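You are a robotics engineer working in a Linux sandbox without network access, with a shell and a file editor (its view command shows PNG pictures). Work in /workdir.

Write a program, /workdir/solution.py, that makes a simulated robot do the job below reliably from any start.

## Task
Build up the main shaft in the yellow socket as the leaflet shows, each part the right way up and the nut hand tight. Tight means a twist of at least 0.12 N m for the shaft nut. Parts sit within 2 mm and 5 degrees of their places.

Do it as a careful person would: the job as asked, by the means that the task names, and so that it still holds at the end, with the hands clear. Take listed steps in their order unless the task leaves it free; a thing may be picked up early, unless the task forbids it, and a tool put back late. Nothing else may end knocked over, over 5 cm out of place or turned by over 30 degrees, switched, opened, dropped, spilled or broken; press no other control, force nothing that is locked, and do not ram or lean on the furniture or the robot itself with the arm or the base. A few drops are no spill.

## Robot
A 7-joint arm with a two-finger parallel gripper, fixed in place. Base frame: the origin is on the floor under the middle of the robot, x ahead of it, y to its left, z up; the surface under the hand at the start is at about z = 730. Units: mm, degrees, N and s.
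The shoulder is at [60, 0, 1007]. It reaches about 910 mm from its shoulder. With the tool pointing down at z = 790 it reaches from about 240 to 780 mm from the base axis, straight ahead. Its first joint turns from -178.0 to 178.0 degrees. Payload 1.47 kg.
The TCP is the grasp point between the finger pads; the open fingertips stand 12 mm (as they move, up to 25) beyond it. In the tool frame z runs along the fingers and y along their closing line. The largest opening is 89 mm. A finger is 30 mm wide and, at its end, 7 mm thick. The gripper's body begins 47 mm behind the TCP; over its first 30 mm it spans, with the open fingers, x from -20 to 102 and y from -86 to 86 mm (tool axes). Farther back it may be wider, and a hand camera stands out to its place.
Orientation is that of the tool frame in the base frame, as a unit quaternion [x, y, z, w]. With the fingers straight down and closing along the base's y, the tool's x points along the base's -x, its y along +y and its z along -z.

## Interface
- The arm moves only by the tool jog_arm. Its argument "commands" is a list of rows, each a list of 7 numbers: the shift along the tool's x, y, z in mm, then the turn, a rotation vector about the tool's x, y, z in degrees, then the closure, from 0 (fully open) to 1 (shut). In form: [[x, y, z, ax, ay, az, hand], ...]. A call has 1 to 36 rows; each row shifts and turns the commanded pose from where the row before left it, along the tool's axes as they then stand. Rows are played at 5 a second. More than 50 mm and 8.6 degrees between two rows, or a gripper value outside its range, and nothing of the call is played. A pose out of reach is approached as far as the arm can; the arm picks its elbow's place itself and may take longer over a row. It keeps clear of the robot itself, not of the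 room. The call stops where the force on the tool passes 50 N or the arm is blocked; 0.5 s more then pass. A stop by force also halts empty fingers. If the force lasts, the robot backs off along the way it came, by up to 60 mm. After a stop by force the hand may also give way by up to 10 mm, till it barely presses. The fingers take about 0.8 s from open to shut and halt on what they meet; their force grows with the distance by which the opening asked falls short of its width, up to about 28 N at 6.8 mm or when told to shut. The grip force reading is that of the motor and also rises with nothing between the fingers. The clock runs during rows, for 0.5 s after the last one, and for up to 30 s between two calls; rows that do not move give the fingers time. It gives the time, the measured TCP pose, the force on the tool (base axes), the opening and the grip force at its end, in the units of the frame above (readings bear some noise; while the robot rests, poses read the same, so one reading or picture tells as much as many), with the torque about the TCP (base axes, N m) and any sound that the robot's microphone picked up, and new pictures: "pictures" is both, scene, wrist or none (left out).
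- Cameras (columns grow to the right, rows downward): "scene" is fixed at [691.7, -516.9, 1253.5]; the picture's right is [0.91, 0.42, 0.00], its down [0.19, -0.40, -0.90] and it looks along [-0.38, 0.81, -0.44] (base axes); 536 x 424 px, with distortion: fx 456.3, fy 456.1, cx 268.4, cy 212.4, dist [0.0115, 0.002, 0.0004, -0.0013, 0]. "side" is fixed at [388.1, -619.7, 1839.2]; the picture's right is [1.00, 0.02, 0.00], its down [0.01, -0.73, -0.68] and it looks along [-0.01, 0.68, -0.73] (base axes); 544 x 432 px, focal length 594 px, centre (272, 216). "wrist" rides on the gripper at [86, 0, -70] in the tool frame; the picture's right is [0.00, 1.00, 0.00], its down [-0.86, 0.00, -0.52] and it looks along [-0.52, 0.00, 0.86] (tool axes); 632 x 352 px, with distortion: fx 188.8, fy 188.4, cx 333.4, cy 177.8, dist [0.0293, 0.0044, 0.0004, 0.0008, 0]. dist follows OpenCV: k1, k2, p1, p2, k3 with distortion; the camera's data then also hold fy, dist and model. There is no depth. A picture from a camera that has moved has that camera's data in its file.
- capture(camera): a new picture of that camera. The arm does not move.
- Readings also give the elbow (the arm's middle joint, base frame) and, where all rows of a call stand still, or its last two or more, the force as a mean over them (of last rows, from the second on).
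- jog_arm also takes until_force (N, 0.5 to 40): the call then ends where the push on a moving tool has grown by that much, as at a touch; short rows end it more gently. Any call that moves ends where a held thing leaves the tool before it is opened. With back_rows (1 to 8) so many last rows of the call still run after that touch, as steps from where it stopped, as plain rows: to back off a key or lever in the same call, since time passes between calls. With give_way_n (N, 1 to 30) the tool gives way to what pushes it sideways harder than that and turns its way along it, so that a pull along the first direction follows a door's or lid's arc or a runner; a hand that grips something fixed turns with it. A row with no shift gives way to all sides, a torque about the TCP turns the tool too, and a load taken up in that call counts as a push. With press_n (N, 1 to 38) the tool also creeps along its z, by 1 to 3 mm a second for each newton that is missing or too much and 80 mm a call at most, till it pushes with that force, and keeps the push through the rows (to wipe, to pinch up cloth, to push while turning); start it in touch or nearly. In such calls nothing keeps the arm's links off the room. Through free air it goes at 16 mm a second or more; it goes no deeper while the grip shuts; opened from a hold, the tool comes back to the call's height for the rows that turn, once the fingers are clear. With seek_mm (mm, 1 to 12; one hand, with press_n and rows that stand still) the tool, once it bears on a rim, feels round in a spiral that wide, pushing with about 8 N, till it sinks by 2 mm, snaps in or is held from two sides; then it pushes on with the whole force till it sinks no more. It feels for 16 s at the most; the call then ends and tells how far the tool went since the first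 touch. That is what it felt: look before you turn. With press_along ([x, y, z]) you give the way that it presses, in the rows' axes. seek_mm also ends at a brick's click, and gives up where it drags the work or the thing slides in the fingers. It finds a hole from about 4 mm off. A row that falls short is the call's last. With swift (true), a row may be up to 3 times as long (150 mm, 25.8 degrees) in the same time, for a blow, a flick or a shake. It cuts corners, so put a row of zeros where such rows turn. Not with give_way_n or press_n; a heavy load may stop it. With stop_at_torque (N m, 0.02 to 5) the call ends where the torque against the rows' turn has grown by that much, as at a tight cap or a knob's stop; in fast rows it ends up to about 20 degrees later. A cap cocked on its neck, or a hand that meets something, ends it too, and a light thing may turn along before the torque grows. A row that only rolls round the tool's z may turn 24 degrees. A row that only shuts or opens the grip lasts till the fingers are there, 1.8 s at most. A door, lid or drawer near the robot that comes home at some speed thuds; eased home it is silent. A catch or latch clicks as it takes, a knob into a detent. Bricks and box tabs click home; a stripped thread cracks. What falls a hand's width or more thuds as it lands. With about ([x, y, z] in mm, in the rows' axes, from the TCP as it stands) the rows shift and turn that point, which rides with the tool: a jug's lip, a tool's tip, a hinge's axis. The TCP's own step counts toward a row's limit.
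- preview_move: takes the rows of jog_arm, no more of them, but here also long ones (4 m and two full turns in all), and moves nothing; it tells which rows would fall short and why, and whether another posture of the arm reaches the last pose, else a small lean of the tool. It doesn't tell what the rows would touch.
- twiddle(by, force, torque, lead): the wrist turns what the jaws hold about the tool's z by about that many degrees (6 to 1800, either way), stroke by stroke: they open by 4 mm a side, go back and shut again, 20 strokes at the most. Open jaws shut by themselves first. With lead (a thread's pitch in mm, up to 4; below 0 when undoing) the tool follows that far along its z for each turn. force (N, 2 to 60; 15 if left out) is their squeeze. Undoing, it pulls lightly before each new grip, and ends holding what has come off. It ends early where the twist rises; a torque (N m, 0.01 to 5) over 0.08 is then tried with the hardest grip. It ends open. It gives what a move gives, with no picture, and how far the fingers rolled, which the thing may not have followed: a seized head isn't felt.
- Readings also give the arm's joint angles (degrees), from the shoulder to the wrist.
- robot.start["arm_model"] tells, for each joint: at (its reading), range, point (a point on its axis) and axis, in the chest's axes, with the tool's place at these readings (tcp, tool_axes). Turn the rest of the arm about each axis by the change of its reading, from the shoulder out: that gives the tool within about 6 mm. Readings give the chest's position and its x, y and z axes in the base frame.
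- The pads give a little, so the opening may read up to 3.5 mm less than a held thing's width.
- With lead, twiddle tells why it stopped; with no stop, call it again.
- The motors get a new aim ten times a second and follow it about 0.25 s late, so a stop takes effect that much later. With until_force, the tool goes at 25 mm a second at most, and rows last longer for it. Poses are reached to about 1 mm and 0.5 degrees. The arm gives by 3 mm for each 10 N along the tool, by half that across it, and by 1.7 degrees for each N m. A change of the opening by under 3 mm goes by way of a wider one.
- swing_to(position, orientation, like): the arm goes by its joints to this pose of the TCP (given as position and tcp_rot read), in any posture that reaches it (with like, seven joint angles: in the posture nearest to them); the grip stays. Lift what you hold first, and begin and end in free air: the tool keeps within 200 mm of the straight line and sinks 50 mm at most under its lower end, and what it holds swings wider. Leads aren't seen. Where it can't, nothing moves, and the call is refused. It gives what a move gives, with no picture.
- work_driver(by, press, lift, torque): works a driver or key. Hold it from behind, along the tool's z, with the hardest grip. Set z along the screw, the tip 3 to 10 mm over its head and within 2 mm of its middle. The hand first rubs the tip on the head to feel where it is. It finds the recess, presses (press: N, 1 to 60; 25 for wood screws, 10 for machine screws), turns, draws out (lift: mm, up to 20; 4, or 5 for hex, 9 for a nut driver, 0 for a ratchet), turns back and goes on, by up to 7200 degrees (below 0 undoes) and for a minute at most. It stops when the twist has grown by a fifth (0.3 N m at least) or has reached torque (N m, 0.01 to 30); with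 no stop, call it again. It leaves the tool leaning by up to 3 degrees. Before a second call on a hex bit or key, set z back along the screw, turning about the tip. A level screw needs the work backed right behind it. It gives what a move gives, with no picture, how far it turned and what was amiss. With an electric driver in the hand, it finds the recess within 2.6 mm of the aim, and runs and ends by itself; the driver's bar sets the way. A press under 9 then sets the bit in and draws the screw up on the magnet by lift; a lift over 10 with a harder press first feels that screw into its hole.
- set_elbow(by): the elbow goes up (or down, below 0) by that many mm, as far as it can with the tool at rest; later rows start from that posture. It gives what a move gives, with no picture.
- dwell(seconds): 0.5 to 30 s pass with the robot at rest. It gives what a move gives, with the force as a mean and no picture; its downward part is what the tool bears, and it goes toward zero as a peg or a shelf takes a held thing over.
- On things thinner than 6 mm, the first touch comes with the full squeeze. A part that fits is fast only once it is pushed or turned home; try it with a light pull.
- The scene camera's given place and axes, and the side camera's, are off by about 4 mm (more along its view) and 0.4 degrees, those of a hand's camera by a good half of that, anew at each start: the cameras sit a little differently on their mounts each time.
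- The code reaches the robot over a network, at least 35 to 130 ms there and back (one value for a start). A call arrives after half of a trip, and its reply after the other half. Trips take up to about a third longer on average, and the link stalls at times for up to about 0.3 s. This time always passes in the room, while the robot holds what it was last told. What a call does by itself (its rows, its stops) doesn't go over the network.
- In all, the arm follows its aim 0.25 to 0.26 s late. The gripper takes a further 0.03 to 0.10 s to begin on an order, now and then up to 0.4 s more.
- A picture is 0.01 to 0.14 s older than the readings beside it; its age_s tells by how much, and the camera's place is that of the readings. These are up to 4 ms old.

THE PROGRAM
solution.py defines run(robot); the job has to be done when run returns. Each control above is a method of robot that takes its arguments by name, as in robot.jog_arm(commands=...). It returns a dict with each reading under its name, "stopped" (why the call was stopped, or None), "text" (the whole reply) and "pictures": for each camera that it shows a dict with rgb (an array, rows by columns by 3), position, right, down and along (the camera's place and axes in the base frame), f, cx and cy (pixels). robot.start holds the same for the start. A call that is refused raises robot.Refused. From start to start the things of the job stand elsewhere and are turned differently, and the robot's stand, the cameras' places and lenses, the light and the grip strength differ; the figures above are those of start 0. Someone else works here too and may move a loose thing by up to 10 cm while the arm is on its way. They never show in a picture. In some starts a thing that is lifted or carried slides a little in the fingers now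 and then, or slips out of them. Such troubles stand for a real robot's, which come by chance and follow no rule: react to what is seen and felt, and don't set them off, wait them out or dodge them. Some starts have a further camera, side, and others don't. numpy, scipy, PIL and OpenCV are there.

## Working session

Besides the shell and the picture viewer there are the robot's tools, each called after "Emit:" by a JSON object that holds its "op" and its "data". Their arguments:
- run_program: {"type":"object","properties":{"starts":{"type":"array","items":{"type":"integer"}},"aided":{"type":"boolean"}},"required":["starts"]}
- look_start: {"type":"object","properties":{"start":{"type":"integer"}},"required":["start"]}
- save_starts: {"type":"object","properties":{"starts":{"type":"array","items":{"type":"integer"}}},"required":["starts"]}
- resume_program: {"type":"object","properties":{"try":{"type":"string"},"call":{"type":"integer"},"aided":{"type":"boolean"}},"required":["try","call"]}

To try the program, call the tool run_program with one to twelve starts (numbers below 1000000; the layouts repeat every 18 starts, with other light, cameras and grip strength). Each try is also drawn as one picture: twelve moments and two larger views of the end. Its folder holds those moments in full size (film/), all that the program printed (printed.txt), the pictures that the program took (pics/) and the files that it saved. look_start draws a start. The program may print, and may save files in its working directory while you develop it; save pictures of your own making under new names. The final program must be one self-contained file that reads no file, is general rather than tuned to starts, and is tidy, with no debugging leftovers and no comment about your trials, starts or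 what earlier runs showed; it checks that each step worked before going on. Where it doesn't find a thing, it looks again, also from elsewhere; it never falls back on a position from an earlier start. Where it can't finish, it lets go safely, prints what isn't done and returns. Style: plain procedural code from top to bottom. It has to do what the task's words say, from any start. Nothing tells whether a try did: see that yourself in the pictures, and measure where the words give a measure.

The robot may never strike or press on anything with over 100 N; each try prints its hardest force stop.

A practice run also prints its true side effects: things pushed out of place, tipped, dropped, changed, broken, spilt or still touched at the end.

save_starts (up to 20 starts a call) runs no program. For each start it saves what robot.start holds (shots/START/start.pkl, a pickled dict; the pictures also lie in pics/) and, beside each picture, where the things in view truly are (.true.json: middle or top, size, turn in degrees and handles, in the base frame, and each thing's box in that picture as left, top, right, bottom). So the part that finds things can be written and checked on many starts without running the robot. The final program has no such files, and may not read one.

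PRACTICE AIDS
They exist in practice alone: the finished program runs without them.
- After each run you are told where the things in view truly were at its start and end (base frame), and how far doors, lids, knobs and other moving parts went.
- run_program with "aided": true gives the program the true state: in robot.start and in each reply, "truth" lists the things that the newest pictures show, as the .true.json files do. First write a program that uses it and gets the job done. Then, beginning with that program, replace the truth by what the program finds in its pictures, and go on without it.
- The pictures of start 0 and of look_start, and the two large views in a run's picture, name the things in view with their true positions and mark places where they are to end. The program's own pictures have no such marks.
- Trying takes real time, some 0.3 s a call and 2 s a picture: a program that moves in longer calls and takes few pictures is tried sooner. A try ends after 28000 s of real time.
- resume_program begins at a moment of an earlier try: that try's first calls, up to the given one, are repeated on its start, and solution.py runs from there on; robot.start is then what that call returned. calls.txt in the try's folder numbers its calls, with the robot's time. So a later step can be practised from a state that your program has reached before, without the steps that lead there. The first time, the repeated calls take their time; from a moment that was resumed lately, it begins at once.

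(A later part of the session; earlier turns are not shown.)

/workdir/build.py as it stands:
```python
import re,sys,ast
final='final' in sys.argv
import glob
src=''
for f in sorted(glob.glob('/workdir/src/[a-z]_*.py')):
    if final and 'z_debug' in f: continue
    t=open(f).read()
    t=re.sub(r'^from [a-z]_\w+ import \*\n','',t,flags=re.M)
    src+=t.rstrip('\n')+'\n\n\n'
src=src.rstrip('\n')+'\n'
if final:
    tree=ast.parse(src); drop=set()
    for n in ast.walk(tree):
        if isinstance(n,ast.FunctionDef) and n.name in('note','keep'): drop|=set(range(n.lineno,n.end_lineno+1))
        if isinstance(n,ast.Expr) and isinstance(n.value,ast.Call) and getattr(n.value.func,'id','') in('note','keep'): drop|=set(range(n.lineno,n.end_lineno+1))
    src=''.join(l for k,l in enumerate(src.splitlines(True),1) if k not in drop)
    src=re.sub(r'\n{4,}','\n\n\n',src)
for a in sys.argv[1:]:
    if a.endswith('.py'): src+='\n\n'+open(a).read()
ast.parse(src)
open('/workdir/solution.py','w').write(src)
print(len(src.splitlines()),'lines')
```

```bash
cd /workdir; cat src/b_see.py src/c_survey.py
```

```text
from a_base import *
# ---------------------------------------------------------------- the parts

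def make_part(name, bore, profile, grip, brass=False, post=0.0):
    """`profile` lists (radius, height) up the outside, the right way up; `grip` is the width
    between the pads; `post` is how high the part stands on its rack, if it has one."""
    radii, heights = np.array(profile, float).T
    return SimpleNamespace(name=name, bore=bore, radii=radii, heights=heights, grip=grip, brass=brass,
                           post=post, radius=radii.max(), height=heights[-1], sided=radii[0] != radii[-1])


BRONZE = make_part('bronze washer', 10.4, [(19, 0), (19, 3)], 37.6, brass=True, post=14.5)
NEEDLES = make_part('needle bearing', 10.2, [(13.3, 0), (13.3, 24)], 26.7)
LARGE_DOG = make_part('large dog gear', 13.7, [(28.5, 0), (28.5, 13), (24, 13.1), (24, 17.5), (17, 17.6), (16.7, 24)], 56.6)
RING_DOWN = make_part('ring, teeth down', 17.0, [(24.5, 0), (24.5, 3), (21, 3.1), (21, 7)], 48.5, brass=True, post=12.0)
HUB = make_part('hub', 10.0, [(21.3, 0), (21.3, 14.5)], 43.9)
SLEEVE = make_part('sleeve', 22.3, [(28.5, 0), (28.5, 20)], 56.6)
RING_UP = make_part('ring, teeth up', 17.0, [(21, 0), (21, 3.9), (24.5, 4), (24.5, 7)], 48.5, brass=True, post=12.0)
SMALL_DOG = make_part('small dog gear', 13.7, [(16.7, 0), (17, 6.4), (24, 6.5), (24, 11), (25.5, 11.1), (25.5, 24)], 50.3)
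COLLAR = make_part('collar', 10.2, [(15.7, 0), (15.7, 9)], 31.9)
LARGE_GEAR = make_part('large gear', 10.2, [(23.2, 0), (23.2, 12)], 45.5)
SMALL_GEAR = make_part('small gear', 10.2, [(18.3, 0), (18.3, 12)], 35.6)
TAPER = make_part('taper bearing', 8.7, [(21, 0), (21, 2), (16.9, 12), (12.3, 12.1), (12.3, 15)], 41.5)
WASHER = make_part('steel washer', 7.4, [(14, 0), (14, 4)], 27.9, post=14.0)
NUT = make_part('nut', 7.1, [(12.6, 0), (12.6, 12.5)], 24.2, brass=True)
ORDER = [BRONZE, NEEDLES, LARGE_DOG, RING_DOWN, HUB, SLEEVE, RING_UP, NEEDLES, SMALL_DOG,
         COLLAR, LARGE_GEAR, SMALL_GEAR, TAPER, WASHER, NUT]
SEATS = [50.5, 53.5, 53.5, 69.5, 77.0, 74.0, 91.5, 91.5, 91.5, 115.0, 124.0, 136.0, 148.0, 163.0, 168.0]
POST_PLAY = 1.8


def make_item(part, middle, axes, score, on='bench'):
    """A part as seen somewhere: on the bench, on a post or on the shaft."""
    return SimpleNamespace(part=part, middle=middle, axes=axes, score=score, on=on, flats=None)


def underside(part, axes):
    """How far the part reaches below its middle when it is turned like this."""
    return (part.radii * np.hypot(axes[0, 2], axes[1, 2]) - (part.heights - part.height / 2) * axes[2, 2]).max()


def tilt_of(axes):
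    return np.degrees(np.arccos(np.clip(axes[2, 2], -1.0, 1.0)))


# ---------------------------------------------------------------- matching a part to pictures

def add_cues(st, view):
    """Give a view its maps of edge direction, of what is not mat and of what is brass."""
    smooth = cv2.GaussianBlur(view.rgb, (0, 0), 0.6)
    logs = np.log(smooth + 15.0)
    gx, gy = cv2.Sobel(logs, -1, 1, 0, scale=0.125), cv2.Sobel(logs, -1, 0, 1, scale=0.125)
    xx, xy, yy = (gx * gx).mean(-1), (gx * gy).mean(-1), (gy * gy).mean(-1)
    strength = np.sqrt(xx + yy) + 1e-6
    scale = 1.0 / (strength * (strength + 0.06))
    colour = np.dstack([tint(smooth) @ np.float32([0.6, 0.8]), logs.mean(-1)])
    if st.floor is None:
        values, seen = sample(view, colour, level_grid(st.socket - 40.0 * st.frame[:, 1], (400, 150), 4.0, st.frame))
    else:
        values, seen = sample(view, colour, st.grid[::2, ::2])
        seen &= st.floor[::2, ::2]
    values = values[seen]
    bluest = values[values[:, 0] > np.percentile(values[:, 0], 40)]
    mat = np.median(bluest, axis=0)
    warmth = mat[0] - colour[..., 0]
    darkness = np.clip(mat[1] - colour[..., 1] - 0.3, 0.0, 0.5)
    view.cues = np.dstack([(xx - yy) * scale, 2 * xy * scale,
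                           np.clip((warmth + 0.3 * darkness - 0.15) / 0.17, 0, 1),
                           np.clip((warmth - 0.55) / 0.2, 0, 1)]).astype(np.float32)
    view.socket = st.socket
    return view


def behind_part(part, points, eye, grow, along):
    """Which points' lines of sight pass through the part; all in the part's own axes."""
    rays = (eye - points) / np.linalg.norm(eye - points, axis=-1, keepdims=True)
    probes = points[:, None] + rays[:, None] * along[:, None]
    radius, height = np.hypot(probes[..., 0], probes[..., 1]), probes[..., 2] + part.height / 2
    return ((abs(probes[..., 2]) < part.height / 2 + grow) & (radius > part.bore - grow)
            & (radius < np.interp(height, part.heights, part.radii) + grow)).any(1)


def behind_shaft(view, points):
    """Which points the shaft hides from a view."""
    start, line = points - view.socket, view.pos - points
    share = np.clip(-(start * line)[:, :2].sum(1) / (line * line)[:, :2].sum(1), 0.0, 1.0)
    nearest = start + share[:, None] * line
    return (share > 0) & (np.hypot(nearest[:, 0], nearest[:, 1]) < SHAFT_RADIUS + 1.0) & (nearest[:, 2] < SHAFT_TOP)


def outline(part, eye):
    """What a camera at `eye` sees of a part round its own middle: points on its edges, the
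    pieces of edge that they stand for, points within it and points just beside it."""
    angles = np.arange(32) * np.pi / 16
    radial = np.c_[np.cos(angles), np.sin(angles), np.zeros(32)]
    levels = part.heights - part.height / 2
    corners = list(zip(part.radii, levels))
    rims = corners + [(part.bore, levels[0]), (part.bore, levels[-1])]
    if part.post:
        rims.append((part.bore - POST_PLAY, min(levels[-1], 0.5)))
    edges = [r * radial + z * UP for r, z in rims]
    pieces = [r * np.pi / 16 * np.cross(UP, radial) for r, _ in rims]
    aside = np.cross(UP, eye) / max(np.hypot(eye[0], eye[1]), 1e-6)
    steps = np.arange(1.0, part.height, 2.0)
    for side in (aside, -aside):
        edges.append(np.outer(np.interp(steps, part.heights, part.radii), side) + np.outer(steps + levels[0], UP))
        pieces.append(np.tile(2.0 * UP, (len(steps), 1)))
    edges, pieces = np.concatenate(edges), np.concatenate(pieces)
    shown = ~behind_part(part, edges, eye, -0.3, np.arange(1.0, 50.0, 1.5))
    r, z = corners[-1 if eye[2] > 0 else 0]
    within = np.concatenate([(r - 1.5) * radial[::2] + z * UP, (part.bore + 1.5) * radial[::2] + z * UP,
                             (part.radius - 1.5) * radial[::2] + levels[part.radii.argmax()] * UP])
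    beside = np.concatenate([(r + 4.0) * radial[::2] + z * UP for r, z in corners])
    beside = beside[~behind_part(part, beside, eye, 1.5, np.arange(-45.0, 45.0, 3.0))]
    return edges[shown], pieces[shown], within, beside


def matcher(part, middle, axes, views):
    """A function that rates, from 0 to about 1, how well the part matches the views at given places."""
    models = []
    for view in views:
        edges, pieces, within, beside = (p @ axes.T for p in outline(part, (view.pos - middle) @ axes))
        shown = ~behind_shaft(view, middle + edges)
        edges, pieces = edges[shown], pieces[shown]
        dx, dy = (project(view, middle + edges + pieces / 2) - project(view, middle + edges - pieces / 2)).T
        length = np.hypot(dx, dy) + 1e-9
        across = np.c_[dy * dy - dx * dx, -2 * dx * dy] / (length * length.sum())[:, None]
        models.append((view, np.concatenate([edges, within, beside]), across, len(edges), len(within)))

    def rate(places):
        total = np.zeros(len(places))
        for view, points, across, edge_count, within_count in models:
            cues, _ = sample(view, view.cues, places[:, None] + points)
            stuff = cues[:, edge_count:, 3 if part.brass else 2]
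            total += 1.4 * (cues[:, :edge_count, :2] * across).sum((1, 2))
            total += 0.3 * (stuff[:, :within_count].mean(1) - stuff[:, within_count:].mean(1))
        return total / max(len(models), 1)
    return rate


def best_views(st, views, point, count=3):
    """The steepest views that show a point clear of the fingers, the shaft and the leaflet."""
    rated = []
    for view in views:
        u, v = project(view, point + 26.0 * np.r_[np.eye(3)[:2], -np.eye(3)[:2]]).T
        line = np.linspace(point, view.pos, 40)
        by_shaft = (np.linalg.norm((line - st.socket)[:, :2], axis=1) < 26.0) & (line[:, 2] < st.bench + SHAFT_TOP)
        by_leaflet = (abs((line - st.leaflet.middle) @ st.leaflet.slope) < (*np.array(LEAFLET) / 2 + 15.0, 8.0)).all(1)
        blocked = (by_shaft | by_leaflet).any()
        if u.min() > 0 and u.max() < view.rgb.shape[1] and v.min() > 0 and v.max() < FREE_ROWS + 8:
            rated.append((np.hypot(*(view.pos - point)[:2]) / (view.pos - point)[2] + blocked, view))
    rated.sort(key=lambda entry: entry[0])
    return [view for slant, view in rated[:count] if slant < max(0.9, rated[0][0] + 0.01)]


def fit_part(part, middle, axes, views, reach):
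    """The best place for the part, level with `middle` and within `reach` of it."""
    rate = matcher(part, middle, axes, views)
    for half, cell in ((reach, 1.5), (1.0, 0.5), (0.3, 0.15)):
        places = level_grid(middle, (half, half), cell).reshape(-1, 3)
        scores = rate(places)
        middle = places[scores.argmax()]
    return make_item(part, middle, axes, scores.max())


def best_of(fits):
    return max(fits, key=lambda fit: fit.score)


def refine(fit, views):
    """Improve a fit by shifting and tilting it freely."""
    steps = np.stack(np.meshgrid(*[np.arange(-2.0, 3.0)] * 3), -1).reshape(-1, 3)
    for angle in (8.0, 8.0, 4.0, 4.0, 2.0):
        places, start = fit.middle + steps * angle / 8.0, fit.axes
        for axes in [start] + [start @ turn(axis, way * angle) for axis in 'xy' for way in (1, -1)]:
            scores = matcher(fit.part, fit.middle, axes, views)(places)
            if scores.max() > fit.score:
                fit.middle, fit.axes, fit.score = places[scores.argmax()], axes, scores.max()
    return fit


def nut_flats(view, item):
    """The headings at which the pads meet two flats of an upright nut."""
    top = item.middle + item.part.height / 2 * UP
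    grid = level_grid(top, (16, 16), 0.5)
    logs = np.log(sample(view, view.rgb, grid)[0] + 15.0)
    slope = cv2.Sobel(logs, -1, 1, 0) + 1j * cv2.Sobel(logs, -1, 0, 1)
    band = abs(np.linalg.norm(grid - top, axis=-1) - 12.5) < 2.0
    normal = np.degrees(np.angle((slope[band] ** 6 / (abs(slope[band]) ** 5 + 1e-9)).sum())) / 6.0
    return normal + 90.0 + np.arange(0.0, 360.0, 60.0)


def map_bench(st, views, height):
    """A map in 2 mm cells of what is not mat, each cell from the view most nearly above it."""
    grid = level_grid(st.socket + st.frame @ [20.0, 60.0, height], (480, 320), 2.0, st.frame)
    stuff, nearest = np.ones(grid.shape[:2], np.float32), np.full(grid.shape[:2], np.inf)
    for view in views:
        cues, seen = sample(view, view.cues, grid, FREE_ROWS)
        away = np.linalg.norm((grid - view.pos)[..., :2], axis=-1)
        better = seen & (away < nearest)
        stuff[better], nearest[better] = cues[better][:, 2], away[better]
    return grid, (stuff > 0.5).astype(np.uint8)
from b_see import *
# ---------------------------------------------------------------- surveying the bench

def look_over_bench(st, offset):
    """Wrist pictures of the whole mat; `offset` shifts the places they are taken from."""
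    views = []
    for x, y, turned, lean in ((-50, 90, 180, 0), (-230, 140, 180, 14), (-270, -20, -90, 0), (-90, -20, -90, 0),
                               (90, -20, -90, 0), (270, -20, -90, 0), (230, 140, 0, 14), (50, 90, 0, 0)):
        axes = hand_axes(bench_direction(st) + turned, lean)
        point = st.socket + st.frame @ (np.array([x, y, OVER_SHAFT + 80.0]) + offset) - axes @ CAMERA
        approach(st, in_high_reach(st, point), axes, FULL_GAP, pictures='wrist')
        views.append(add_cues(st, wrist_view(st)))
    return views


def find_leaflet(st, grid, stuff):
    """Points on the leaflet's board, which leans back from the longest edge behind the socket."""
    best = (-1.0, None, None)
    for angle in range(-12, 13):
        axes = st.frame @ turn('z', angle)
        cells = level_grid(st.socket + 150.0 * st.frame[:, 1], (380, 110), 2.0, axes)
        index = ((cells - grid[0, 0]) @ st.frame / 2.0).astype(np.float32)
        values = cv2.remap(stuff.astype(np.float32), index[..., 0], index[..., 1], cv2.INTER_LINEAR)
        pattern = np.full((24, int(LEAFLET[0] / 2) + 20), -1.0, np.float32)
        pattern[4:, 10:-10] = 0.4
        pattern[4:, 30:-30] = 0.3
        scores = cv2.matchTemplate(values, pattern, cv2.TM_CCORR)
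        row, column = np.unravel_index(scores.argmax(), scores.shape)
        if scores.max() > best[0]:
            best = (scores.max(), cells[row + 4, column + pattern.shape[1] // 2], axes)
    _, foot, axes = best
    slope = axes @ turn('x', 90.0 - LEAFLET_LEAN)
    middle = foot + slope[:, 1] * LEAFLET[1] / 2
    st.leaflet = SimpleNamespace(foot=foot, axes=axes, middle=middle, slope=slope,
                                 points=level_grid(middle, np.array(LEAFLET) / 2, 6.0, slope).reshape(-1, 3))


def map_fixtures(st, views):
    """Find the mat's extent, the leaflet and the plates that lie on the mat."""
    grid, stuff = map_bench(st, views, PLATE_TOP / 2)
    find_leaflet(st, grid, stuff)
    local = (grid - st.socket) @ st.frame
    mat = local[cv2.erode(1 - stuff, disc(3)) > 0]
    st.mat = np.percentile(mat[:, :2], (0.2, 99.8), axis=0) + [[-8.0], [8.0]]
    behind = (grid - st.leaflet.foot) @ st.leaflet.axes
    leaflet = (abs(behind[..., 0]) < LEAFLET[0] / 2 + 6.0) & (behind[..., 1] > -6.0)
    within = ((local[..., :2] > st.mat[0] + 4.0) & (local[..., :2] < st.mat[1] - 4.0)).all(-1)
    labels, count = ndimage.label(cv2.morphologyEx(stuff, cv2.MORPH_OPEN, np.ones((25, 25), np.uint8)) * ~leaflet)
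    racks = [k for k in range(1, count + 1) if within[labels == k].all() and behind[labels == k][:, 1].max() < 30.0]
    st.rack_cells = np.isin(labels, racks) & ((abs(local[..., :2]) - PLATE).max(-1) > 15.0)
    st.racks = grid[st.rack_cells] + (RACK_TOP - PLATE_TOP / 2) * UP
    st.floor = within & ~leaflet
    st.grid = grid


def things_on_mat(st, views, parts):
    """For each thing on the mat, the best fit of each of these parts, standing upright."""
    grid, stuff = map_bench(st, views, 12.0)
    wide = cv2.morphologyEx(stuff, cv2.MORPH_OPEN, np.ones((25, 25), np.uint8))
    rest = (stuff > 0) & (cv2.dilate(wide, disc(2)) == 0) & st.floor
    things = []
    while len(things) < 25:
        heap = cv2.GaussianBlur(ndimage.binary_fill_holes(rest).astype(np.float32), (0, 0), 6.0)
        spot = grid[np.unravel_index(heap.argmax(), heap.shape)]
        if heap.max() < 0.15:
            break
        rest &= np.linalg.norm((grid - spot)[..., :2], axis=-1) > 14.0
        chosen = best_views(st, views, spot)
        if chosen:
            fits = {p.name: fit_part(p, at_height(st, spot, p.height / 2), np.eye(3), chosen, 12.0) for p in parts}
            best = best_of(fits.values())
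            rest &= np.linalg.norm((grid - best.middle)[..., :2], axis=-1) > best.part.radius + 7.0
            things.append(fits)
    return things


def things_on_racks(st, views, parts):
    """For each thing on a rack's post, the best fit of each of these parts."""
    racks = cv2.erode(st.rack_cells.astype(np.uint8), disc(7)) > 0
    found, cells = [], st.grid[racks]
    while racks.any():
        spot = st.grid[racks][0] + st.frame @ [12.0, 15.0, 0.0]
        racks &= abs((st.grid - spot) @ st.frame)[..., :2].max(-1) > 17.0
        chosen = best_views(st, views, spot)
        if chosen:
            found += [fit_part(p, at_height(st, spot, p.post + p.height / 2), np.eye(3), chosen, 18.0) for p in parts]
    spots = []
    for fit in sorted(found, key=lambda fit: -fit.score):
        on_rack = np.linalg.norm((cells - fit.middle)[:, :2], axis=1).min() < 2.0
        if on_rack and fit.score > 0.25 and all(np.linalg.norm((fit.middle - spot)[:2]) > 45.0 for spot in spots):
            spots.append(fit.middle)
    return [{p.name: fit_part(p, at_height(st, spot, p.post + p.height / 2), np.eye(3), best_views(st, views, spot), 3.0)
             for p in parts} for spot in spots]


def credit(st, fit):
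    """How far a sighting is still believed, after the grips that came to nothing there."""
    return 0.7 ** sum(part is fit.part and np.linalg.norm(place - fit.middle) < 6.0 for part, place in st.doubts)


def share_out(st, things, parts):
    """Give each part the thing that suits it, so that all suit best together.
    Things left over keep their best fit, but with no score."""
    for fit in (fit for fits in things for fit in fits.values()):
        fit.score *= credit(st, fit)
    scores = np.array([[fits[p.name].score for p in parts] for fits in things]).reshape(len(things), len(parts))
    shared = {i: things[i][parts[j].name] for i, j in zip(*linear_sum_assignment(-scores))}
    for i, fits in enumerate(things):
        if i not in shared:
            shared[i] = best_of(fits.values())
            shared[i].score = 0.0
    return list(shared.values())


def survey(st, offset=(0.0, 0.0, 0.0)):
    """Look over the bench and note where the parts are that are still to go on."""
    st.views = look_over_bench(st, offset)
    if st.floor is None:
        map_fixtures(st, st.views)
    racked = [part for part in ORDER[st.done:] if part.post]
    loose = [part for part in ORDER[st.done:] if not part.post]
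    st.items = share_out(st, things_on_mat(st, st.views, loose), loose)
    for item in share_out(st, things_on_racks(st, st.views, racked), racked) if racked else []:
        item.on = 'post'
        st.items.append(item)
    note('survey', '; '.join(f'{f.part.name[:9]} {((f.middle - st.socket) @ st.frame)[:2].round()} {f.score:.2f}' for f in st.items))
    keep(st, 'survey')


def support(st, point):
    """The height of the mat or plate under a point."""
    if (abs((point - st.socket) @ st.frame)[:2] < PLATE).all():
        return PLATE_TOP
    return RACK_TOP if (np.linalg.norm((st.racks - point)[:, :2], axis=1) < 3.0).any() else 0.0


def fit_any_way(st, part, spot, views):
    """The best fit near `spot` of a part that may lie any way up, or lean on something."""
    flat, tilted = [], []
    ways = [(0, 360), (180, 360), (15, 60), (165, 60), (32, 45), (148, 45)]
    if part.height > 8.0 or len(views) > 3:      # seen edge on, a thin part matches any straight edge
        ways += [(60, 30), (120, 30), (90, 15)]
    for tilt, step in ways:
        for direction in range(0, 360, step) if part.sided or tilt <= 90 else []:
            axes = turn('z', direction) @ turn('y', tilt)
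            fit = fit_part(part, at_height(st, spot, support(st, spot) + underside(part, axes)), axes, views, 15.0)
            (tilted if tilt % 180 else flat).append(fit)
    tilted = [refine(fit, views) for fit in sorted(tilted, key=lambda fit: -fit.score)[:4]]
    lying = best_of(flat)
    note('    anyway', [round(f.score, 2) for f in flat], [(round(f.score, 2), round(tilt_of(f.axes)), round(f.middle[2] - st.bench)) for f in tilted])
    fits = [lying]
    for fit in tilted:                           # a slight tilt counts only if something props the part up
        slant, rise = 90.0 - abs(tilt_of(fit.axes) - 90.0), fit.middle[2] - lying.middle[2]
        if fit.score > lying.score + 0.06 and (slant > 12.0 or rise > (1.0 if slant > 6.0 else 6.0)):
            fits.append(fit)
    return best_of(fits)
```

```bash
cd /workdir; cat src/d_job.py
```

```text
from c_survey import *
# ---------------------------------------------------------------- planning where the hand goes

def rim(centre, radius, axes=np.eye(3)):
    angles = np.arange(0.0, 2 * np.pi, 3.0 / radius)
    return centre + radius * np.c_[np.cos(angles), np.sin(angles)] @ axes[:, :2].T


def obstacles(st, near, but=None):
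    """Points on everything round `near` that the hand must keep clear of, except the item `but`."""
    drums = [(26.0, 30.0), (20.0, SEATS[0]), (7.0, SHAFT_TOP)] + [(SHAFT_RADIUS, h) for h in range(60, 165, 10)]
    drums += [(part.radius, seat + part.heights[part.radii == part.radius].max())
              for part, seat in zip(ORDER[:st.done], SEATS)]
    points = [rim(st.socket + height * UP, radius) for radius, height in drums]
    points += [rim(item.middle + item.part.height / 2 * UP, item.part.radius + 0.5) for item in st.items
               if but is None or np.linalg.norm((item.middle - but.middle)[:2]) > 20.0]
    plate = level_grid(st.socket + PLATE_TOP * UP, PLATE, 2.5, st.frame).reshape(-1, 3)
    points += [plate, st.racks, st.leaflet.points]
    for x in (st.mat[0, 0] - 45.0, st.mat[1, 0] + 45.0):      # the work places on either side
        points.append(st.socket + np.linspace([x, st.mat[0, 1], 200.0], [x, 350.0, 200.0], 100) @ st.frame.T)
    points = np.concatenate(points)
    return points[np.linalg.norm((points - near)[:, :2], axis=1) < 150.0 + points[:, 2] - st.bench]


def wrist_centre(st, pos, axes):
    joint = pos - WRIST[1] * axes[:, 2]
    across = (st.shoulder - joint) - (st.shoulder - joint) @ axes[:, 2] * axes[:, 2]
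    return joint + WRIST[0] * across / np.linalg.norm(across)


def clearance(st, points, pos, axes, grip, gap):
    """The room left to a hand that comes along its z to this pose and shuts from `gap` to `grip`.
    The hand is a set of boxes: (x from, x to, y from, y to, z to), the same on either side."""
    tip = fingertip(grip)
    boxes = np.array([(-16, 16, grip / 2, gap / 2 + 8, tip), (-16, 16, grip / 2, gap / 2 + 14, tip - 12),
                      (-16, 16, grip / 2, gap / 2 + 30, -12), (-16, 16, 14, 52 + 0.38 * gap, -35),
                      (-21, 28, -50, 50, -PALM), (-38, 38, -45, 45, -100), (-47, 47, -47, 47, -140),
                      (-56, 0, -18, 18, -82), (0, 109, -20, 20, -58)])
    local = (points - pos) @ axes
    x, y, z = local[(local[:, 2] < -5.0) | (abs(local[:, :2]) < (40.0, gap / 2 + 40.0)).all(1)].T[:, :, None]
    outside = np.stack([np.maximum(boxes[:, 0] - x, x - boxes[:, 1]),
                        np.maximum(boxes[:, 2] - abs(y), abs(y) - boxes[:, 3]), z - boxes[:, 4]])
    room = np.linalg.norm(np.maximum(outside, 0.0), axis=0) + np.minimum(outside.max(0), 0.0)
    room[:, :2] *= 2.0                           # the fingertips are placed more exactly than the rest
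    over_bench = pos[2] - st.bench + boxes[4:, :2] * axes[2, 0] + boxes[4:, 4:] * axes[2, 2]
    wrist = wrist_centre(st, pos, axes)
    round_wrist = min(np.linalg.norm(points - wrist, axis=1).min(initial=200.0), wrist[2] - st.bench) - 60.0
    return min(room.min(initial=100.0), over_bench.min(), round_wrist)


def forearm_roll(st, pos, axes):
    """How far the forearm must roll for a pose, with the elbow up."""
    arm = wrist_centre(st, pos, axes) - st.shoulder
    span = np.linalg.norm(arm)
    bend = np.arccos(np.clip((span ** 2 + ARM[1] ** 2 - ARM[0] ** 2) / (2 * span * ARM[1]), -1.0, 1.0))
    forearm = turn('z', np.degrees(np.arctan2(arm[1], arm[0]))) @ turn('y', np.degrees(bend - np.arcsin(arm[2] / span)))
    return np.degrees(np.arctan2(abs(axes[:, 2] @ forearm[:, 1]), -axes[:, 2] @ forearm[:, 2]))


def arm_room(st, pos, axes, back=0.0):
    """The reach that the arm has to spare at a pose and on the way to it by a stop `back` before it.
    There is none where the arm would contort, or where it was stopped before."""
    if abs(wrist_angle(st, pos, heading_of(axes))) > WRIST_RANGE or forearm_roll(st, pos, axes) > 65.0 or any(
            np.linalg.norm(pos - p) < 20.0 and angle_between(axes, a) < 16.0 for p, a in st.blocked):
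        return -np.inf
    way = [pos] + [way_out(st, p, axes)[-1][0] for p in (pos, pos - back * axes[:, 2])]
    return sum(ARM) - max(np.linalg.norm(wrist_centre(st, p, axes) - st.shoulder) for p in way)


def square_lean(item, heading):
    """The lean at which a hand at this heading points down along the part's own axis."""
    up = item.axes[:, 2]
    return np.degrees(np.arctan2(-up @ turn('z', heading)[:, 0], up[2]))


def grip_position(st, item, axes, offset):
    """Where the TCP goes so that the pads cover the part's widest band with their lowest corner
    clear of what it lies on. The part comes to lie `offset` off the middle of the pads."""
    part = item.part
    band = part.heights[part.radii == part.radius].mean()
    centre = item.middle + (band - part.height / 2) * item.axes[:, 2]
    lift = {'post': -5.0, 'shaft': min(1.5, band - 4.5), 'bench': 1.5 if part.height > 8.0 else -0.3}[item.on]
    corner = max(item.middle[2] - underside(part, item.axes) + lift, centre[2] - 16.0)
    if item.on == 'shaft':                       # the pads are to bring it to the middle as they shut
        centre = centre - (centre - st.socket) @ axes[:, 1] * axes[:, 1]
        corner = max(corner, st.bench + SEATS[st.done] + lift)
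    lean = np.radians(lean_of(axes))
    inset = min(max(centre[2] - corner, 4.0) / np.tan(2.0 * abs(lean) + 1e-6), 15.0 * np.cos(lean))
    aside = offset + np.sign(lean) * (15.0 * np.cos(lean) - inset)
    tip = np.array([centre[0], centre[1], corner + 15.0 * abs(np.sin(lean))]) + aside * np.cross(axes[:, 1], UP)
    return tip - fingertip(part.grip) * axes[:, 2]


def grip_headings(item):
    """The headings at which the closing line can cross the part squarely."""
    if 8.0 < tilt_of(item.axes) < 172.0 and item.on != 'shaft':
        return np.degrees(np.arctan2(item.axes[1, 2], item.axes[0, 2])) + np.array([0.0, 180.0])
    return np.arange(0.0, 360.0, 10.0) if item.flats is None else item.flats


def plan_grip(st, item, headings, back=0.0):
    """The plainest grip that leaves the hand room, that the arm can take, and that lets it turn
    a fallen part upright. With `back`, the hand is to stop that far short of the grip."""
    points = obstacles(st, item.middle, item)
    leans = PAST_SHAFT if item.on == 'shaft' else (0, 9, -9, 18, -18, 27, -27, 35, -35, 42, -45, -55)
    choices = [(0.25 * abs(lean - leans[0]) + 0.3 * abs(offset) + 0.5 * (11.0 - wider), lean, offset, wider)
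               for lean in leans for offset in ((0, 6, -6) if abs(lean) < 20 else (0,)) for wider in (11.0, 6.0)]
    best = None
    for cost, lean, offset, wider in sorted(choices):
        if best and best.merit > 12.0 - cost:
            break
        for heading in headings:
            axes = hand_axes(heading, lean)
            pos = grip_position(st, item, axes, offset) - back * axes[:, 2]
            gap = FULL_GAP if back or item.on == 'shaft' else 2 * item.part.radius + wider
            reach = arm_room(st, pos, axes, 0.0 if back else LOOK_BACK)
            if reach < -3.0:
                continue
            room = min(reach, clearance(st, points, pos, axes, item.part.grip, gap))
            askew = 0.0 if back else max(abs(wrap(lean - square_lean(item, heading))) - 42.0, 0.0)
            if item.on == 'shaft':               # the pads square up only a tilt along their closing line
                askew = 0.8 * abs(square_lean(item, heading))
            merit = (min(3.0 * room - 8.0, room, 11.0 + 0.03 * room) + 0.03 * min(reach - 60.0, 0.0) - cost
                     - 0.5 * askew - 0.005 * abs(wrist_angle(st, pos, heading)))
            if room > -3.0 and (best is None or merit > best.merit) and (
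                    abs(lean) < 30 or within_reach(st, travel(st, pos, axes))):
                best = SimpleNamespace(merit=merit, room=room, pos=pos, axes=axes, offset=offset, gap=gap)
    note('  plan', best and (round(best.merit), round(best.room), round(heading_of(best.axes)), round(lean_of(best.axes)), best.offset, best.gap))
    return best


def free_spots(st, room):
    """Places on the mat in front of the leaflet with this much room all round."""
    spots = st.grid[::10, ::10][st.floor[::10, ::10]] * [1, 1, 0] + st.bench * UP
    local = (spots - st.socket) @ st.frame
    spots = spots[(local[:, :2] > st.mat[0] + 70.0).all(1) & (local[:, :2] < (st.mat[1, 0] - 70.0, 60.0)).all(1)]
    return [spot for spot in spots
            if np.linalg.norm((obstacles(st, spot) - spot)[:, :2], axis=1).min(initial=200.0) > room]


def plan_set_down(st, held):
    """A pose that leaves the held part on a free spot as near upright as the hand can turn it, so
    that it stands or can be tipped the right way up; failing that, as it lay. Gives (position, axes, drop)."""
    def awkward(spot):
        cramped = max(360.0 - np.linalg.norm((spot - st.shoulder)[:2]), 0.0)
        return np.linalg.norm(spot - st.socket + 110.0 * st.frame[:, 1]) + 4.0 * cramped

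    spots = [spot for room in (75.0, 55.0, 40.0) for spot in sorted(free_spots(st, room), key=awkward)[:24:3]]
    around = [obstacles(st, spot) for spot in spots]
    choices = [(abs(wrap(lean - held.level)) + 2.0 * drop, lean, drop)
               for lean in np.r_[np.clip(held.level, -62.0, 42.0), -62.0:43.0:6.5] for drop in (0.0, 6.0, 14.0)
               if abs(wrap(lean - held.level)) < 115.0]
    for _, lean, drop in sorted(choices)[:16] + [(0.0, lean_of(st.aim_axes), 14.0)]:
        for spot, points in zip(spots, around):
            for heading in heading_of(st.aim_axes) + np.array([0, 30, -30, 60, -60, 90, -90, 120, -120, 150, -150, 180]):
                axes = hand_axes(heading, lean)
                pos = spot + (underside(held.part, axes @ held.axes) + drop) * UP - axes @ held.middle
                if (arm_room(st, pos, axes) > 10.0 and clearance(st, points, pos, axes, held.gap, held.gap + 20.0) > 7.0
                        and within_reach(st, travel(st, pos, axes))):
                    return pos, axes, drop
    raise GiveUp('there is no free place to set a part down')


def low_way(st, held):
    """Poses that keep the held part just above the other things up to a free spot near the shaft."""
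    axes = st.aim_axes
    start = st.aim + 42.0 * axes[:, 2] / axes[2, 2]
    spots = [spot + (start[2] - st.bench) * UP for spot in free_spots(st, held.part.radius + 15.0)]
    spots.sort(key=lambda spot: np.linalg.norm(spot - start) + 3.0 * np.linalg.norm((spot - st.socket)[:2]))
    for spot in spots[:40:2]:
        if all(clearance(st, obstacles(st, p), p, axes, 0.0, held.gap) > 12.0 and arm_room(st, p, axes) > 0.0
               for p in np.linspace(start, spot, 16)[1:]):
            return [(start, axes), (spot, axes)]
    return [(start, axes)]
```

```bash
cd /workdir; cat src/e_run.py; cat dev/t40.py; ps aux | grep python | head
```

```text
from d_job import *
# ---------------------------------------------------------------- looking closely

def examine(st, part, spot):
    """Look at a spot closely from several sides; gives the part as it lies there, or None."""
    probe = make_item(part, at_height(st, spot, support(st, spot) + part.height / 2), np.eye(3), 0.0)
    views = []
    for heading in bearing(st, spot) + np.array([-45.0, -135.0, 135.0, 45.0]):
        plan = plan_grip(st, probe, heading + np.arange(-40.0, 41.0, 20.0), back=65.0)
        if plan and plan.room > 8.0 and approach(st, plan.pos, plan.axes, FULL_GAP, pictures='wrist'):
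            views.append(add_cues(st, wrist_view(st)))
    if not views:
        return None
    keep(st, 'examine', views, part=part.name, middle=spot)
    item = fit_any_way(st, part, spot, views)
    item = fit_any_way(st, part, item.middle, views)
    note('  examine', part.name, len(views), (item.middle - st.socket) @ st.frame, 'tilt', tilt_of(item.axes), item.score)
    if not part.sided and item.axes[2, 2] < 0:
        item.axes = item.axes @ turn('x', 180.0)
    faint = part is WASHER or abs(tilt_of(item.axes) - 90.0) < 15.0
    return item if item.score > (0.42 if faint else 0.55) else None


def noted(st, part):
    """The part as the last survey saw it, if it was plain to see. One that may be upside down is examined."""
    least = 0.28 if part is WASHER else 0.6      # steel on a grey rack is faint
    items = [item for item in st.items if item.part is part and item.score > least]
    item = best_of(items) if items else None
    if item and part.sided and item.on == 'bench':
        upended = fit_part(part, item.middle, turn('x', 180.0), best_views(st, st.views, item.middle), 9.0)
        if upended.score > item.score + 0.05:
            note('UPENDED', part.name, upended.score, item.score)
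            return examine(st, part, item.middle)
    return item


def seat_of(st, part):
    return st.socket + (SEATS[st.done] + part.height / 2) * UP


def changed_share(st, view, item):
    """How much of the item's outline looks different in a side view from how it looked before."""
    part = item.part
    across = np.cross(UP, view.pos - st.socket)
    half = np.ceil(0.3 * part.height + 4.0)
    points = (at_height(st, st.socket, item.middle[2] - st.bench) + np.arange(-half, half + 1.0)[:, None, None] * UP
              + np.arange(-part.radius, part.radius)[:, None] * across / np.linalg.norm(across))
    gain = np.median(st.before.rgb / (view.rgb + 1.0), (0, 1))
    then, now = (np.log(cv2.GaussianBlur(sample(v, v.rgb, points)[0], (0, 0), 0.7) * g + 15.0)
                 for v, g in ((st.before, 1.0), (view, gain)))
    near = np.ones((5, 5), np.uint8)
    beyond = [np.maximum(a - cv2.dilate(b, near), cv2.erode(b, near) - a) for a, b in ((then, now), (now, then))]
    return (np.max(beyond, (0, 3)) > 0.09).mean()


def look_before(st, part):
    """Choose a pose that sees the part's seat from the side, and note how the shaft looks from there."""
    probe = make_item(part, seat_of(st, part), np.eye(3), 0.0, 'shaft')
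    for attempt in range(4):
        plan = plan_grip(st, probe, np.arange(0.0, 360.0, 10.0), back=45.0)
        if plan is None:
            break
        if approach(st, plan.pos, plan.axes, FULL_GAP, pictures='wrist'):
            if st.done < 3:
                sharpen_mount(st, wrist_view(st).raw)
            st.side, st.before = plan, wrist_view(st)
            return
        st.blocked.append((plan.pos, plan.axes))
    raise GiveUp('the shaft cannot be seen from the side')


def fit_on_shaft(st, part, views):
    """The best fit of the part anywhere round the shaft, and its best fit in its seat."""
    seat, slack = seat_of(st, part), max(part.bore - SHAFT_RADIUS, 0.0) // 1.5 * 1.5
    level = [fit_part(part, seat + rise * UP, np.eye(3), views, slack)
             for rise in np.arange(-1.0, SHAFT_TOP + 1.0 - SEATS[st.done])]
    cocked = [[fit_part(part, seat + rise * UP, turn('z', way) @ turn('y', tilt), views, slack)
               for rise in np.arange(3.0, 16.0, 2.0) for way in range(0, 360, 30)] for tilt in (13.0, 26.0) if slack]
    return (best_of(refine(best_of(fits), views) for fits in [level] + cocked),
            best_of(fit_part(part, seat + rise * UP, np.eye(3), views, 0.0) for rise in (-1.0, 0.0, 1.0)))


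def look_at_shaft(st, part, lost=False):
    """The part as it lies round the shaft, with whether it is in its seat; None if it is not there.
    A part that was `lost` on the way must show more plainly than one that was let go there."""
    seat = seat_of(st, part)
    point = at_height(st, seat, np.clip(SEATS[st.done] + part.height + 75.0, SHAFT_TOP - PALM + 15.0, OVER_SHAFT))
    views = []
    for pos, axes in ((point, hand_axes(heading_of(st.side.axes))), (st.side.pos, st.side.axes)):
        approach(st, pos, axes, FULL_GAP, pictures='wrist')
        views.append(add_cues(st, wrist_view(st)))
    keep(st, 'seat', views + [st.before], part=part.name)
    item, home = fit_on_shaft(st, part, views)
    note('  seat', part.name, 'home', home.middle - seat, home.score, 'best', item.middle - seat, item.score, 'tilt', tilt_of(item.axes), 'change', changed_share(st, views[1], item))
    if item.score - home.score < 0.08 + 0.01 * min(st.regrips, 4) or (item.middle - seat)[2] < 1.3 + 0.1 * part.height:
        item = home
    if changed_share(st, views[1], item) < (0.2 if lost and part is not WASHER else 0.07):
        return None
    item.on, item.seated = 'shaft', item is home
    if part is NUT:
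        item.flats = nut_flats(views[0], item)
    return item


def search(st, part):
    """Find a part that is not where it was noted. Once it has been handled, it may lie any way up."""
    for offset in ((0.0, 0.0, 0.0), (35.0, 25.0, 45.0)):
        survey(st, offset)
        item = None if st.handled else noted(st, part)
        if item:
            return item
        on_mat = [item.middle for item in st.items if item.on == 'bench' and (item.part is part or item.score < 0.7)]
        on_plates = [spot for spot in st.grid[::14, ::14].reshape(-1, 3)
                     if support(st, spot) and np.linalg.norm((spot - st.socket)[:2]) > 30.0]
        for spots in (on_mat, on_plates):
            fits = [fit_any_way(st, part, spot, views) for spot in spots for views in [best_views(st, st.views, spot)] if views]
            fits = [fit for fit in fits if all(np.linalg.norm((fit.middle - item.middle)[:2]) > 8.0 for item in st.items
                                               if item.part is not part and item.score > 0.7)]
            for fit in sorted(fits, key=lambda fit: -fit.score * credit(st, fit))[:2]:
                item = examine(st, part, fit.middle) if fit.score > 0.35 else None
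                if item:
                    return item
    raise GiveUp(f'the {part.name} was not found')


# ---------------------------------------------------------------- taking and leaving a part

def still_there(st, item):
    """Match the part again in the picture at hand, and correct its place."""
    view = add_cues(st, wrist_view(st))
    fit = fit_part(item.part, item.middle, item.axes, [view], 9.0)
    note('  look', item.part.name, (fit.middle - item.middle)[:2], fit.score, 'at', (fit.middle - st.socket) @ st.frame)
    keep(st, 'look', [view], part=item.part.name, middle=fit.middle)
    if fit.score < 0.6 * item.score:
        return False
    item.middle = fit.middle
    if item.part is NUT:
        item.flats = nut_flats(view, item)
    return True


def pick(st, item):
    """Grip the part where it lies; gives how it sits in the hand, or None if it is not there."""
    part = item.part
    for attempt in range(5):
        plan = plan_grip(st, item, grip_headings(item))
        if plan is None:
            raise GiveUp(f'the {part.name} lies where the hand cannot grip it')
        axes = plan.axes
        if approach(st, plan.pos - LOOK_BACK * axes[:, 2], axes, plan.gap, pictures='wrist'):
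            if item.on != 'shaft' and not still_there(st, item):
                return None
            if abs(wrap(grip_headings(item) - heading_of(axes))).min() > 6.0:
                continue
            pos = grip_position(st, item, axes, plan.offset)
            move(st, [(pos - 36.0 * axes[:, 2], axes)], step=25.0, rest=1)
            trust_readings(st)
            feel_way(st, pos)
            if (pos - st.pos) @ axes[:, 2] < max(2.5, 0.3 * part.height):
                break
            note('  descent', st.pos - pos, st.reply['text'])
        st.blocked.append((plan.pos, axes))
    else:
        return None
    middle, part_axes = (item.middle - st.pos) @ st.axes * [1, 0, 1], st.axes.T @ item.axes
    work_fingers(st, 0.0)
    note('  grip', part.name, st.gap, 'err', (st.pos - pos) @ axes, 'F', st.reply['wrist_force'])
    if not -1.1 < st.gap - part.grip < (4.5 if part is NUT or item.on == 'shaft' else 1.1):
        work_fingers(st, plan.gap)
        return None
    st.items = [other for other in st.items if np.linalg.norm((other.middle - item.middle)[:2]) > 20.0]
    st.held = SimpleNamespace(part=part, middle=middle, axes=part_axes, gap=st.gap,
                              level=wrap(lean_of(axes) - square_lean(item, heading_of(axes))))
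    return st.held


def holding(st):
    """Whether the part is still between the pads."""
    if st.held and abs(st.gap - st.held.gap) > 6.0:
        note('  LOST', (st.pos - st.socket) @ st.frame, st.reply['text'])
        st.held = None
    return st.held is not None


def let_go(st):
    if holding(st):
        work_fingers(st, 2 * st.held.part.radius + 12.0)
    st.held = None


def tip_over(st):
    """With the held part on its rim, draw it along the mat so that it turns in the pads towards upright."""
    up = st.axes @ st.held.axes[:, 2]
    goal = st.aim - st.held.part.radius * up * [1, 1, 0] / np.hypot(up[0], up[1])
    move(st, [(goal, st.aim_axes)], step=1.0, press_n=7.0, press_along=(-UP @ st.aim_axes).tolist())
    take_readings(st, st.reply, restart=True)
    note('  tip over', st.pos - goal, st.reply['text'])


def set_down(st):
    """Leave the held part on a free spot of the mat; gives that spot, or None if it fell on the way."""
    held = st.held
    for attempt in range(4):
        pos, axes, drop = plan_set_down(st, held)
        note('  set down', (pos - st.socket) @ st.frame, heading_of(axes), lean_of(axes), 'level', held.level, 'drop', drop)
        there = approach(st, pos + 25.0 * UP, axes)
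        if there:
            feel_way(st, pos - (0.0 if drop else 5.0) * UP)
        if not holding(st):
            return None
        if there:
            break
        st.blocked.append((pos, axes))
    if there and 55.0 < tilt_of(axes @ held.axes) < 118.0:
        tip_over(st)
    let_go(st)
    return st.pos + axes @ held.middle


# ---------------------------------------------------------------- putting it on the shaft

def over_shaft(st, axes, bottom):
    """Where the TCP is when the held part is round the shaft with its underside at this height."""
    return st.socket + (bottom + st.held.part.height / 2) * UP - axes @ st.held.middle


def held_bottom(st):
    return (st.pos + st.axes @ st.held.middle - st.socket)[2] - st.held.part.height / 2


def carry(st):
    """Bring the held part upright over the shaft; True if it is there and still held."""
    heading = heading_of(st.aim_axes)
    roll = wrist_angle(st, st.socket, heading)
    axes = hand_axes(heading + roll - np.clip(roll, -130.0, 130.0), st.held.level)
    hover = over_shaft(st, axes, SHAFT_TOP + 14.0)
    move(st, low_way(st, st.held))
    for attempt in range(3):
        if not holding(st):
            return False
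        poses = travel(st, at_height(st, hover, OVER_SHAFT), axes)
        if move(st, poses + [(hover, axes)], rest=1):
            return holding(st)
        note('  carry', st.pos, st.gap, st.reply['text'])
    return False


def lower(st, aside=0.0):
    """Lower the held part round the shaft, to its seat or till the palm nears the shaft's tip."""
    axes, lowest = st.aim_axes, SEATS[st.done] - 3.0
    if lean_of(axes) < 30.0:
        lowest = max(lowest, SHAFT_TOP - st.held.part.height / 2 + (st.held.middle[2] + PALM - 4.5) / axes[2, 2])
    goal = over_shaft(st, axes, lowest) + aside
    move(st, [(goal * [1, 1, 0] + st.aim[2] * UP, axes)], step=10.0, rest=1)
    feel_way(st, goal)
    note('  lower', st.held.part.name, 'bottom', held_bottom(st), 'goal', lowest, 'e', (st.pos + st.axes @ st.held.middle - st.socket)[:2], st.gap)
    return held_bottom(st)


def thread_on(st):
    """Get the part over the shaft's tip, feeling round for the bore if it stands on the tip."""
    along, across = np.cross(st.aim_axes[:, 1], UP), st.aim_axes[:, 1]
    tries = [a * along + b * across for a, b in ((0, 0), (1.5, 0), (-1.5, 0), (0, 1.5), (0, -1.5), (3.5, 0), (-3.5, 0))]
    depths = []
    for aside in tries:
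        depths.append(lower(st, aside))
        if not holding(st) or depths[-1] < SHAFT_TOP - 3.5:
            return True
        shift(st, (max(depths) + 5.0 - depths[-1]) * UP, step=10.0)
    if holding(st) and np.ptp(depths) > 3.5:     # it hangs lower in the fingers, and one try did go in
        shift(st, 8.0 * UP, step=10.0)
        return lower(st, tries[np.argmin(depths)]) < min(depths) + 1.5
    return not holding(st)


def centre_up(st):
    """A part with a wide bore falls unguided, so it must hang true over its seat."""
    for attempt in range(4):
        if not holding(st) or st.held.part.bore < SHAFT_RADIUS + 2.0:
            break
        error = (st.pos + st.axes @ st.held.middle - st.socket) * [1, 1, 0]
        if np.linalg.norm(error) < 0.4:
            break
        note('    centre', error[:2])
        shift(st, -error, rest=1)


def lift_free(st):
    """Lift a part that hung up till it is free. If it sits askew in the pads, or keeps hanging up,
    take it right off the shaft and give False."""
    held = st.held
    shift(st, (4.0 + held.part.radius * np.sin(np.radians(tilt_of(st.axes @ held.axes)))) * UP, step=3.0, rest=2)
    note('  lifted', st.gap, st.reply['wrist_force'], st.reply['moment'], 'level', held.level)
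    if not holding(st) or (st.gap < held.part.grip + 1.5 and st.regrips % 3):
        return True
    note('TAKE OFF', held.part.name)
    return not shift(st, (SHAFT_TOP + 30.0 - held_bottom(st)) * UP, step=5.0, until_force=20.0)


def ease_home(st):
    """Set the lifted part upright and take it down to its seat, feeling round for the way in if it stops short."""
    held = st.held
    axes = hand_axes(heading_of(st.aim_axes), np.clip(held.level, 35.0, 50.0))
    move(st, [(over_shaft(st, axes, held_bottom(st)), axes)], step=3.0)
    if not holding(st) or lower(st) < SEATS[st.done] + 5.5 or not holding(st):
        return
    stopped_at = st.pos
    play(st, [[0.0] * 6 + [st.closure]] * 4, press_n=10.0, seek_mm=4.0, press_along=(-UP @ axes).tolist())
    take_readings(st, st.reply, restart=True)
    note('  seek', held_bottom(st), (st.pos + st.axes @ st.held.middle - st.socket)[:2], st.reply['text'])
    if st.pos[2] > stopped_at[2] - 2.0:
        move(st, [(stopped_at + UP, axes)], step=2.0, rest=1)


def put_on(st, part, item):
    """Take one part to the shaft and down it; gives the part as it lies afterwards, if that is known."""
    if not pick(st, item):
        note('MISSED', part.name, st.gap)
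        st.doubts.append((part, item.middle))
        return look_at_shaft(st, part) if item.on == 'shaft' else None
    st.handled = True
    if item.on == 'shaft':
        note('REGRIP', part.name)
        st.regrips += 1
        threaded, finish = lift_free(st), ease_home
    else:
        threaded, finish = abs(st.held.level) < 36.0 and carry(st) and thread_on(st), centre_up
    if holding(st) and not threaded:
        spot = set_down(st)
        return None if spot is None else examine(st, part, spot)
    if holding(st):
        finish(st)
    lost = not holding(st) and item.on != 'shaft'
    let_go(st)
    return look_at_shaft(st, part, lost)


def twiddle(st, by):
    reply = st.robot.twiddle(by=by, force=20, torque=HAND_TIGHT, lead=np.copysign(PITCH, by))
    take_readings(st, reply, restart=True)
    set_gap(st, st.gap)
    note('  twiddle', st.pos - st.socket, reply['text'])
    return reply


def run_nut_down(st, nut, undo_first):
    """Turn the nut from straight above; True if it got hand tight."""
    bottom = min(nut.middle[2] - st.bench - NUT.height / 2, THREAD_START)
    point = at_height(st, st.socket, bottom + 2.0 + fingertip(NUT.grip))
    heading = min(nut.flats, key=lambda heading: abs(wrist_angle(st, point, heading)))
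    approach(st, point + 16.0 * UP, hand_axes(heading), 2 * NUT.radius + 14.0)
    feel_way(st, point)
    if undo_first:
        twiddle(st, -400)
    return any('torque asked' in twiddle(st, 1000)['text'] for _ in range(4))


def install(st, part):
    """See one part into its seat, and the nut tight there."""
    look_before(st, part)
    item, tight = noted(st, part), False
    st.handled, st.regrips = False, 0
    for attempt in range(14):
        item = item or search(st, part)
        if item.on == 'shaft' and item.seated and (tight or part is not NUT):
            return
        if item.on == 'shaft' and part is NUT:
            tight = run_nut_down(st, item, undo_first=tight)
            item = look_at_shaft(st, part)
        else:
            item = put_on(st, part, item)
    raise GiveUp(f'the {part.name} could not be seated')


# ---------------------------------------------------------------- the job

def withdraw(st):
    """Leave nothing in the hand, and take the hand clear."""
    try:
        if holding(st):
            set_down(st)
    except (GiveUp, st.robot.Refused):
        feel_way(st, at_height(st, st.aim, 0.0))
        let_go(st)
    move(st, way_out(st, st.aim, st.aim_axes))
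    set_gap(st, FULL_GAP)
    shift(st, 30.0 * UP)


def run(robot):
    st = begin(robot)
    try:
        measure_socket(st, spot_socket(st))
        note('socket', st.socket, st.mount, st.frame[:, 1])
        survey(st)
        for part in ORDER:
            note('PART', st.done + 2, part.name, 'clock', st.reply['clock'])
            install(st, part)
            st.done += 1
        print('The main shaft is built up and its nut is hand tight.')
    except (GiveUp, robot.Refused) as reason:
        print(f'Stopped: {reason}. Not done:', '; '.join(part.name for part in ORDER[st.done:]))
    withdraw(st)
    note('END', st.reply['clock'])
from sv import *
from e_run import *
import time
s0=loadpk('../runs/030_start39/000_survey.pkl'); V=[add_cues(s0,v) for v in s0.views]; map_fixtures(s0,V)
st=loadpk('../runs/030_start39/033_survey.pkl')
for k in 'floor grid racks leaflet mat rack_cells'.split(): setattr(st,k,getattr(s0,k))
st.views=[add_cues(st,v) for v in st.views]
on_plates = [spot for spot in st.grid[::14, ::14].reshape(-1, 3) if support(st, spot) and np.linalg.norm((spot - st.socket)[:2]) > 30.0]
for part in (WASHER,BRONZE,RING_DOWN,COLLAR,NEEDLES,SMALL_GEAR,NUT):
    t=time.time()
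    fits=[fit_any_way(st, part, spot, views) for spot in on_plates for views in [best_views(st, st.views, spot)] if views]
    print(part.name,len(fits),round(time.time()-t),[(round(float(f.score),2),round(tilt_of(f.axes)),((f.middle-st.socket)@st.frame).round().tolist()) for f in sorted(fits,key=lambda f:-f.score)[:4]])
agent     7344  0.0  0.0   4320  2644 ?        S    04:50   0:00 grep python
```

```bash
cd /workdir; cp -r src src_v4; python3 build.py final; python3 - <<'E'
import ast,re,collections
src=open('/workdir/solution.py').read()
t=ast.parse(src)
names=collections.Counter(n.id for n in ast.walk(t) if isinstance(n,ast.Name) and isinstance(n.ctx,ast.Load))
for n in t.body:
    if isinstance(n,ast.FunctionDef) and not names[n.name]: print('unused fn',n.name)
    if isinstance(n,ast.Assign):
        for x in n.targets:
            if isinstance(x,ast.Name) and not names[x.id]: print('unused const',x.id)
for f in ast.walk(t):
    if isinstance(f,ast.FunctionDef):
        st={n.id for n in ast.walk(f) if isinstance(n,ast.Name) and isinstance(n.ctx,ast.Store)}|{a.arg for a in f.args.args}
        ld={n.id for n in ast.walk(f) if isinstance(n,ast.Name) and isinstance(n.ctx,ast.Load)}
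        if st-ld-{'_'}: print(f.name,st-ld)
at_s={n.attr for n in ast.walk(t) if isinstance(n,ast.Attribute) and isinstance(n.ctx,ast.Store)}
at_l={n.attr for n in ast.walk(t) if isinstance(n,ast.Attribute) and isinstance(n.ctx,ast.Load)}
print('attrs',at_s-at_l)
kw={k.arg for n in ast.walk(t) if isinstance(n,ast.Call) and getattr(n.func,'id','')=='SimpleNamespace' for k in n.keywords}
print('kw',kw-at_l)
print([ (i+1,len(l)) for i,l in enumerate(src.splitlines()) if len(l)>120])
print(re.findall(r'.*(?:note\(|keep\(|debug|open\(|print).*',src))
E
sleep 120; cat /tmp/bash_jobs.1000/87297567d908/stdout
```

```text
1336 lines
unused fn run
look_before {'attempt'}
pick {'attempt'}
set_down {'attempt'}
carry {'attempt'}
centre_up {'attempt'}
install {'attempt'}
attrs set()
kw set()
[(300, 123), (439, 124), (444, 122), (720, 121), (936, 121), (1067, 128)]
["        print('The main shaft is built up and its nut is hand tight.')", "        print(f'Stopped: {reason}. Not done:', '; '.join(part.name for part in ORDER[st.done:]))"]
1395 lines
steel washer 48 71 [(0.7, 58, [-330.0, 92.0, 11.0]), (0.7, 58, [-330.0, 91.0, 12.0]), (0.62, 32, [45.0, 38.0, 7.0]), (0.6, 33, [-45.0, 39.0, 9.0])]
bronze washer 48 68 [(0.58, 58, [-326.0, 86.0, 22.0]), (0.54, 54, [-193.0, 76.0, 12.0]), (0.53, 33, [38.0, 38.0, 11.0]), (0.47, 52, [-38.0, 43.0, 18.0])]
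ring, teeth down 48 97 [(0.56, 132, [33.0, 42.0, 20.0]), (0.56, 132, [33.0, 41.0, 18.0]), (0.51, 128, [-32.0, 42.0, 21.0]), (0.46, 0, [-298.0, 76.0, 8.0])]
collar 48 101 [(0.96, 90, [137.0, 108.0, 20.0]), (0.96, 90, [137.0, 108.0, 20.0]), (0.94, 90, [-310.0, 110.0, 22.0]), (0.94, 90, [-310.0, 110.0, 21.0])]
needle bearing 48 111 [(0.86, 96, [101.0, 90.0, 18.0]), (0.86, 96, [101.0, 90.0, 18.0]), (0.85, 98, [-213.0, 120.0, 25.0]), (0.82, 88, [-103.0, 116.0, 25.0])]
small gear 48 90 [(0.95, 86, [134.0, 97.0, 23.0]), (0.95, 86, [-108.0, 99.0, 21.0]), (0.95, 86, [-106.0, 98.0, 29.0]), (0.94, 88, [134.0, 109.0, 23.0])]
nut 48 92 [(0.88, 86, [48.0, 38.0, 23.0]), (0.85, 94, [-42.0, 45.0, 21.0]), (0.77, 86, [143.0, 98.0, 14.0]), (0.77, 86, [143.0, 98.0, 14.0])]
```

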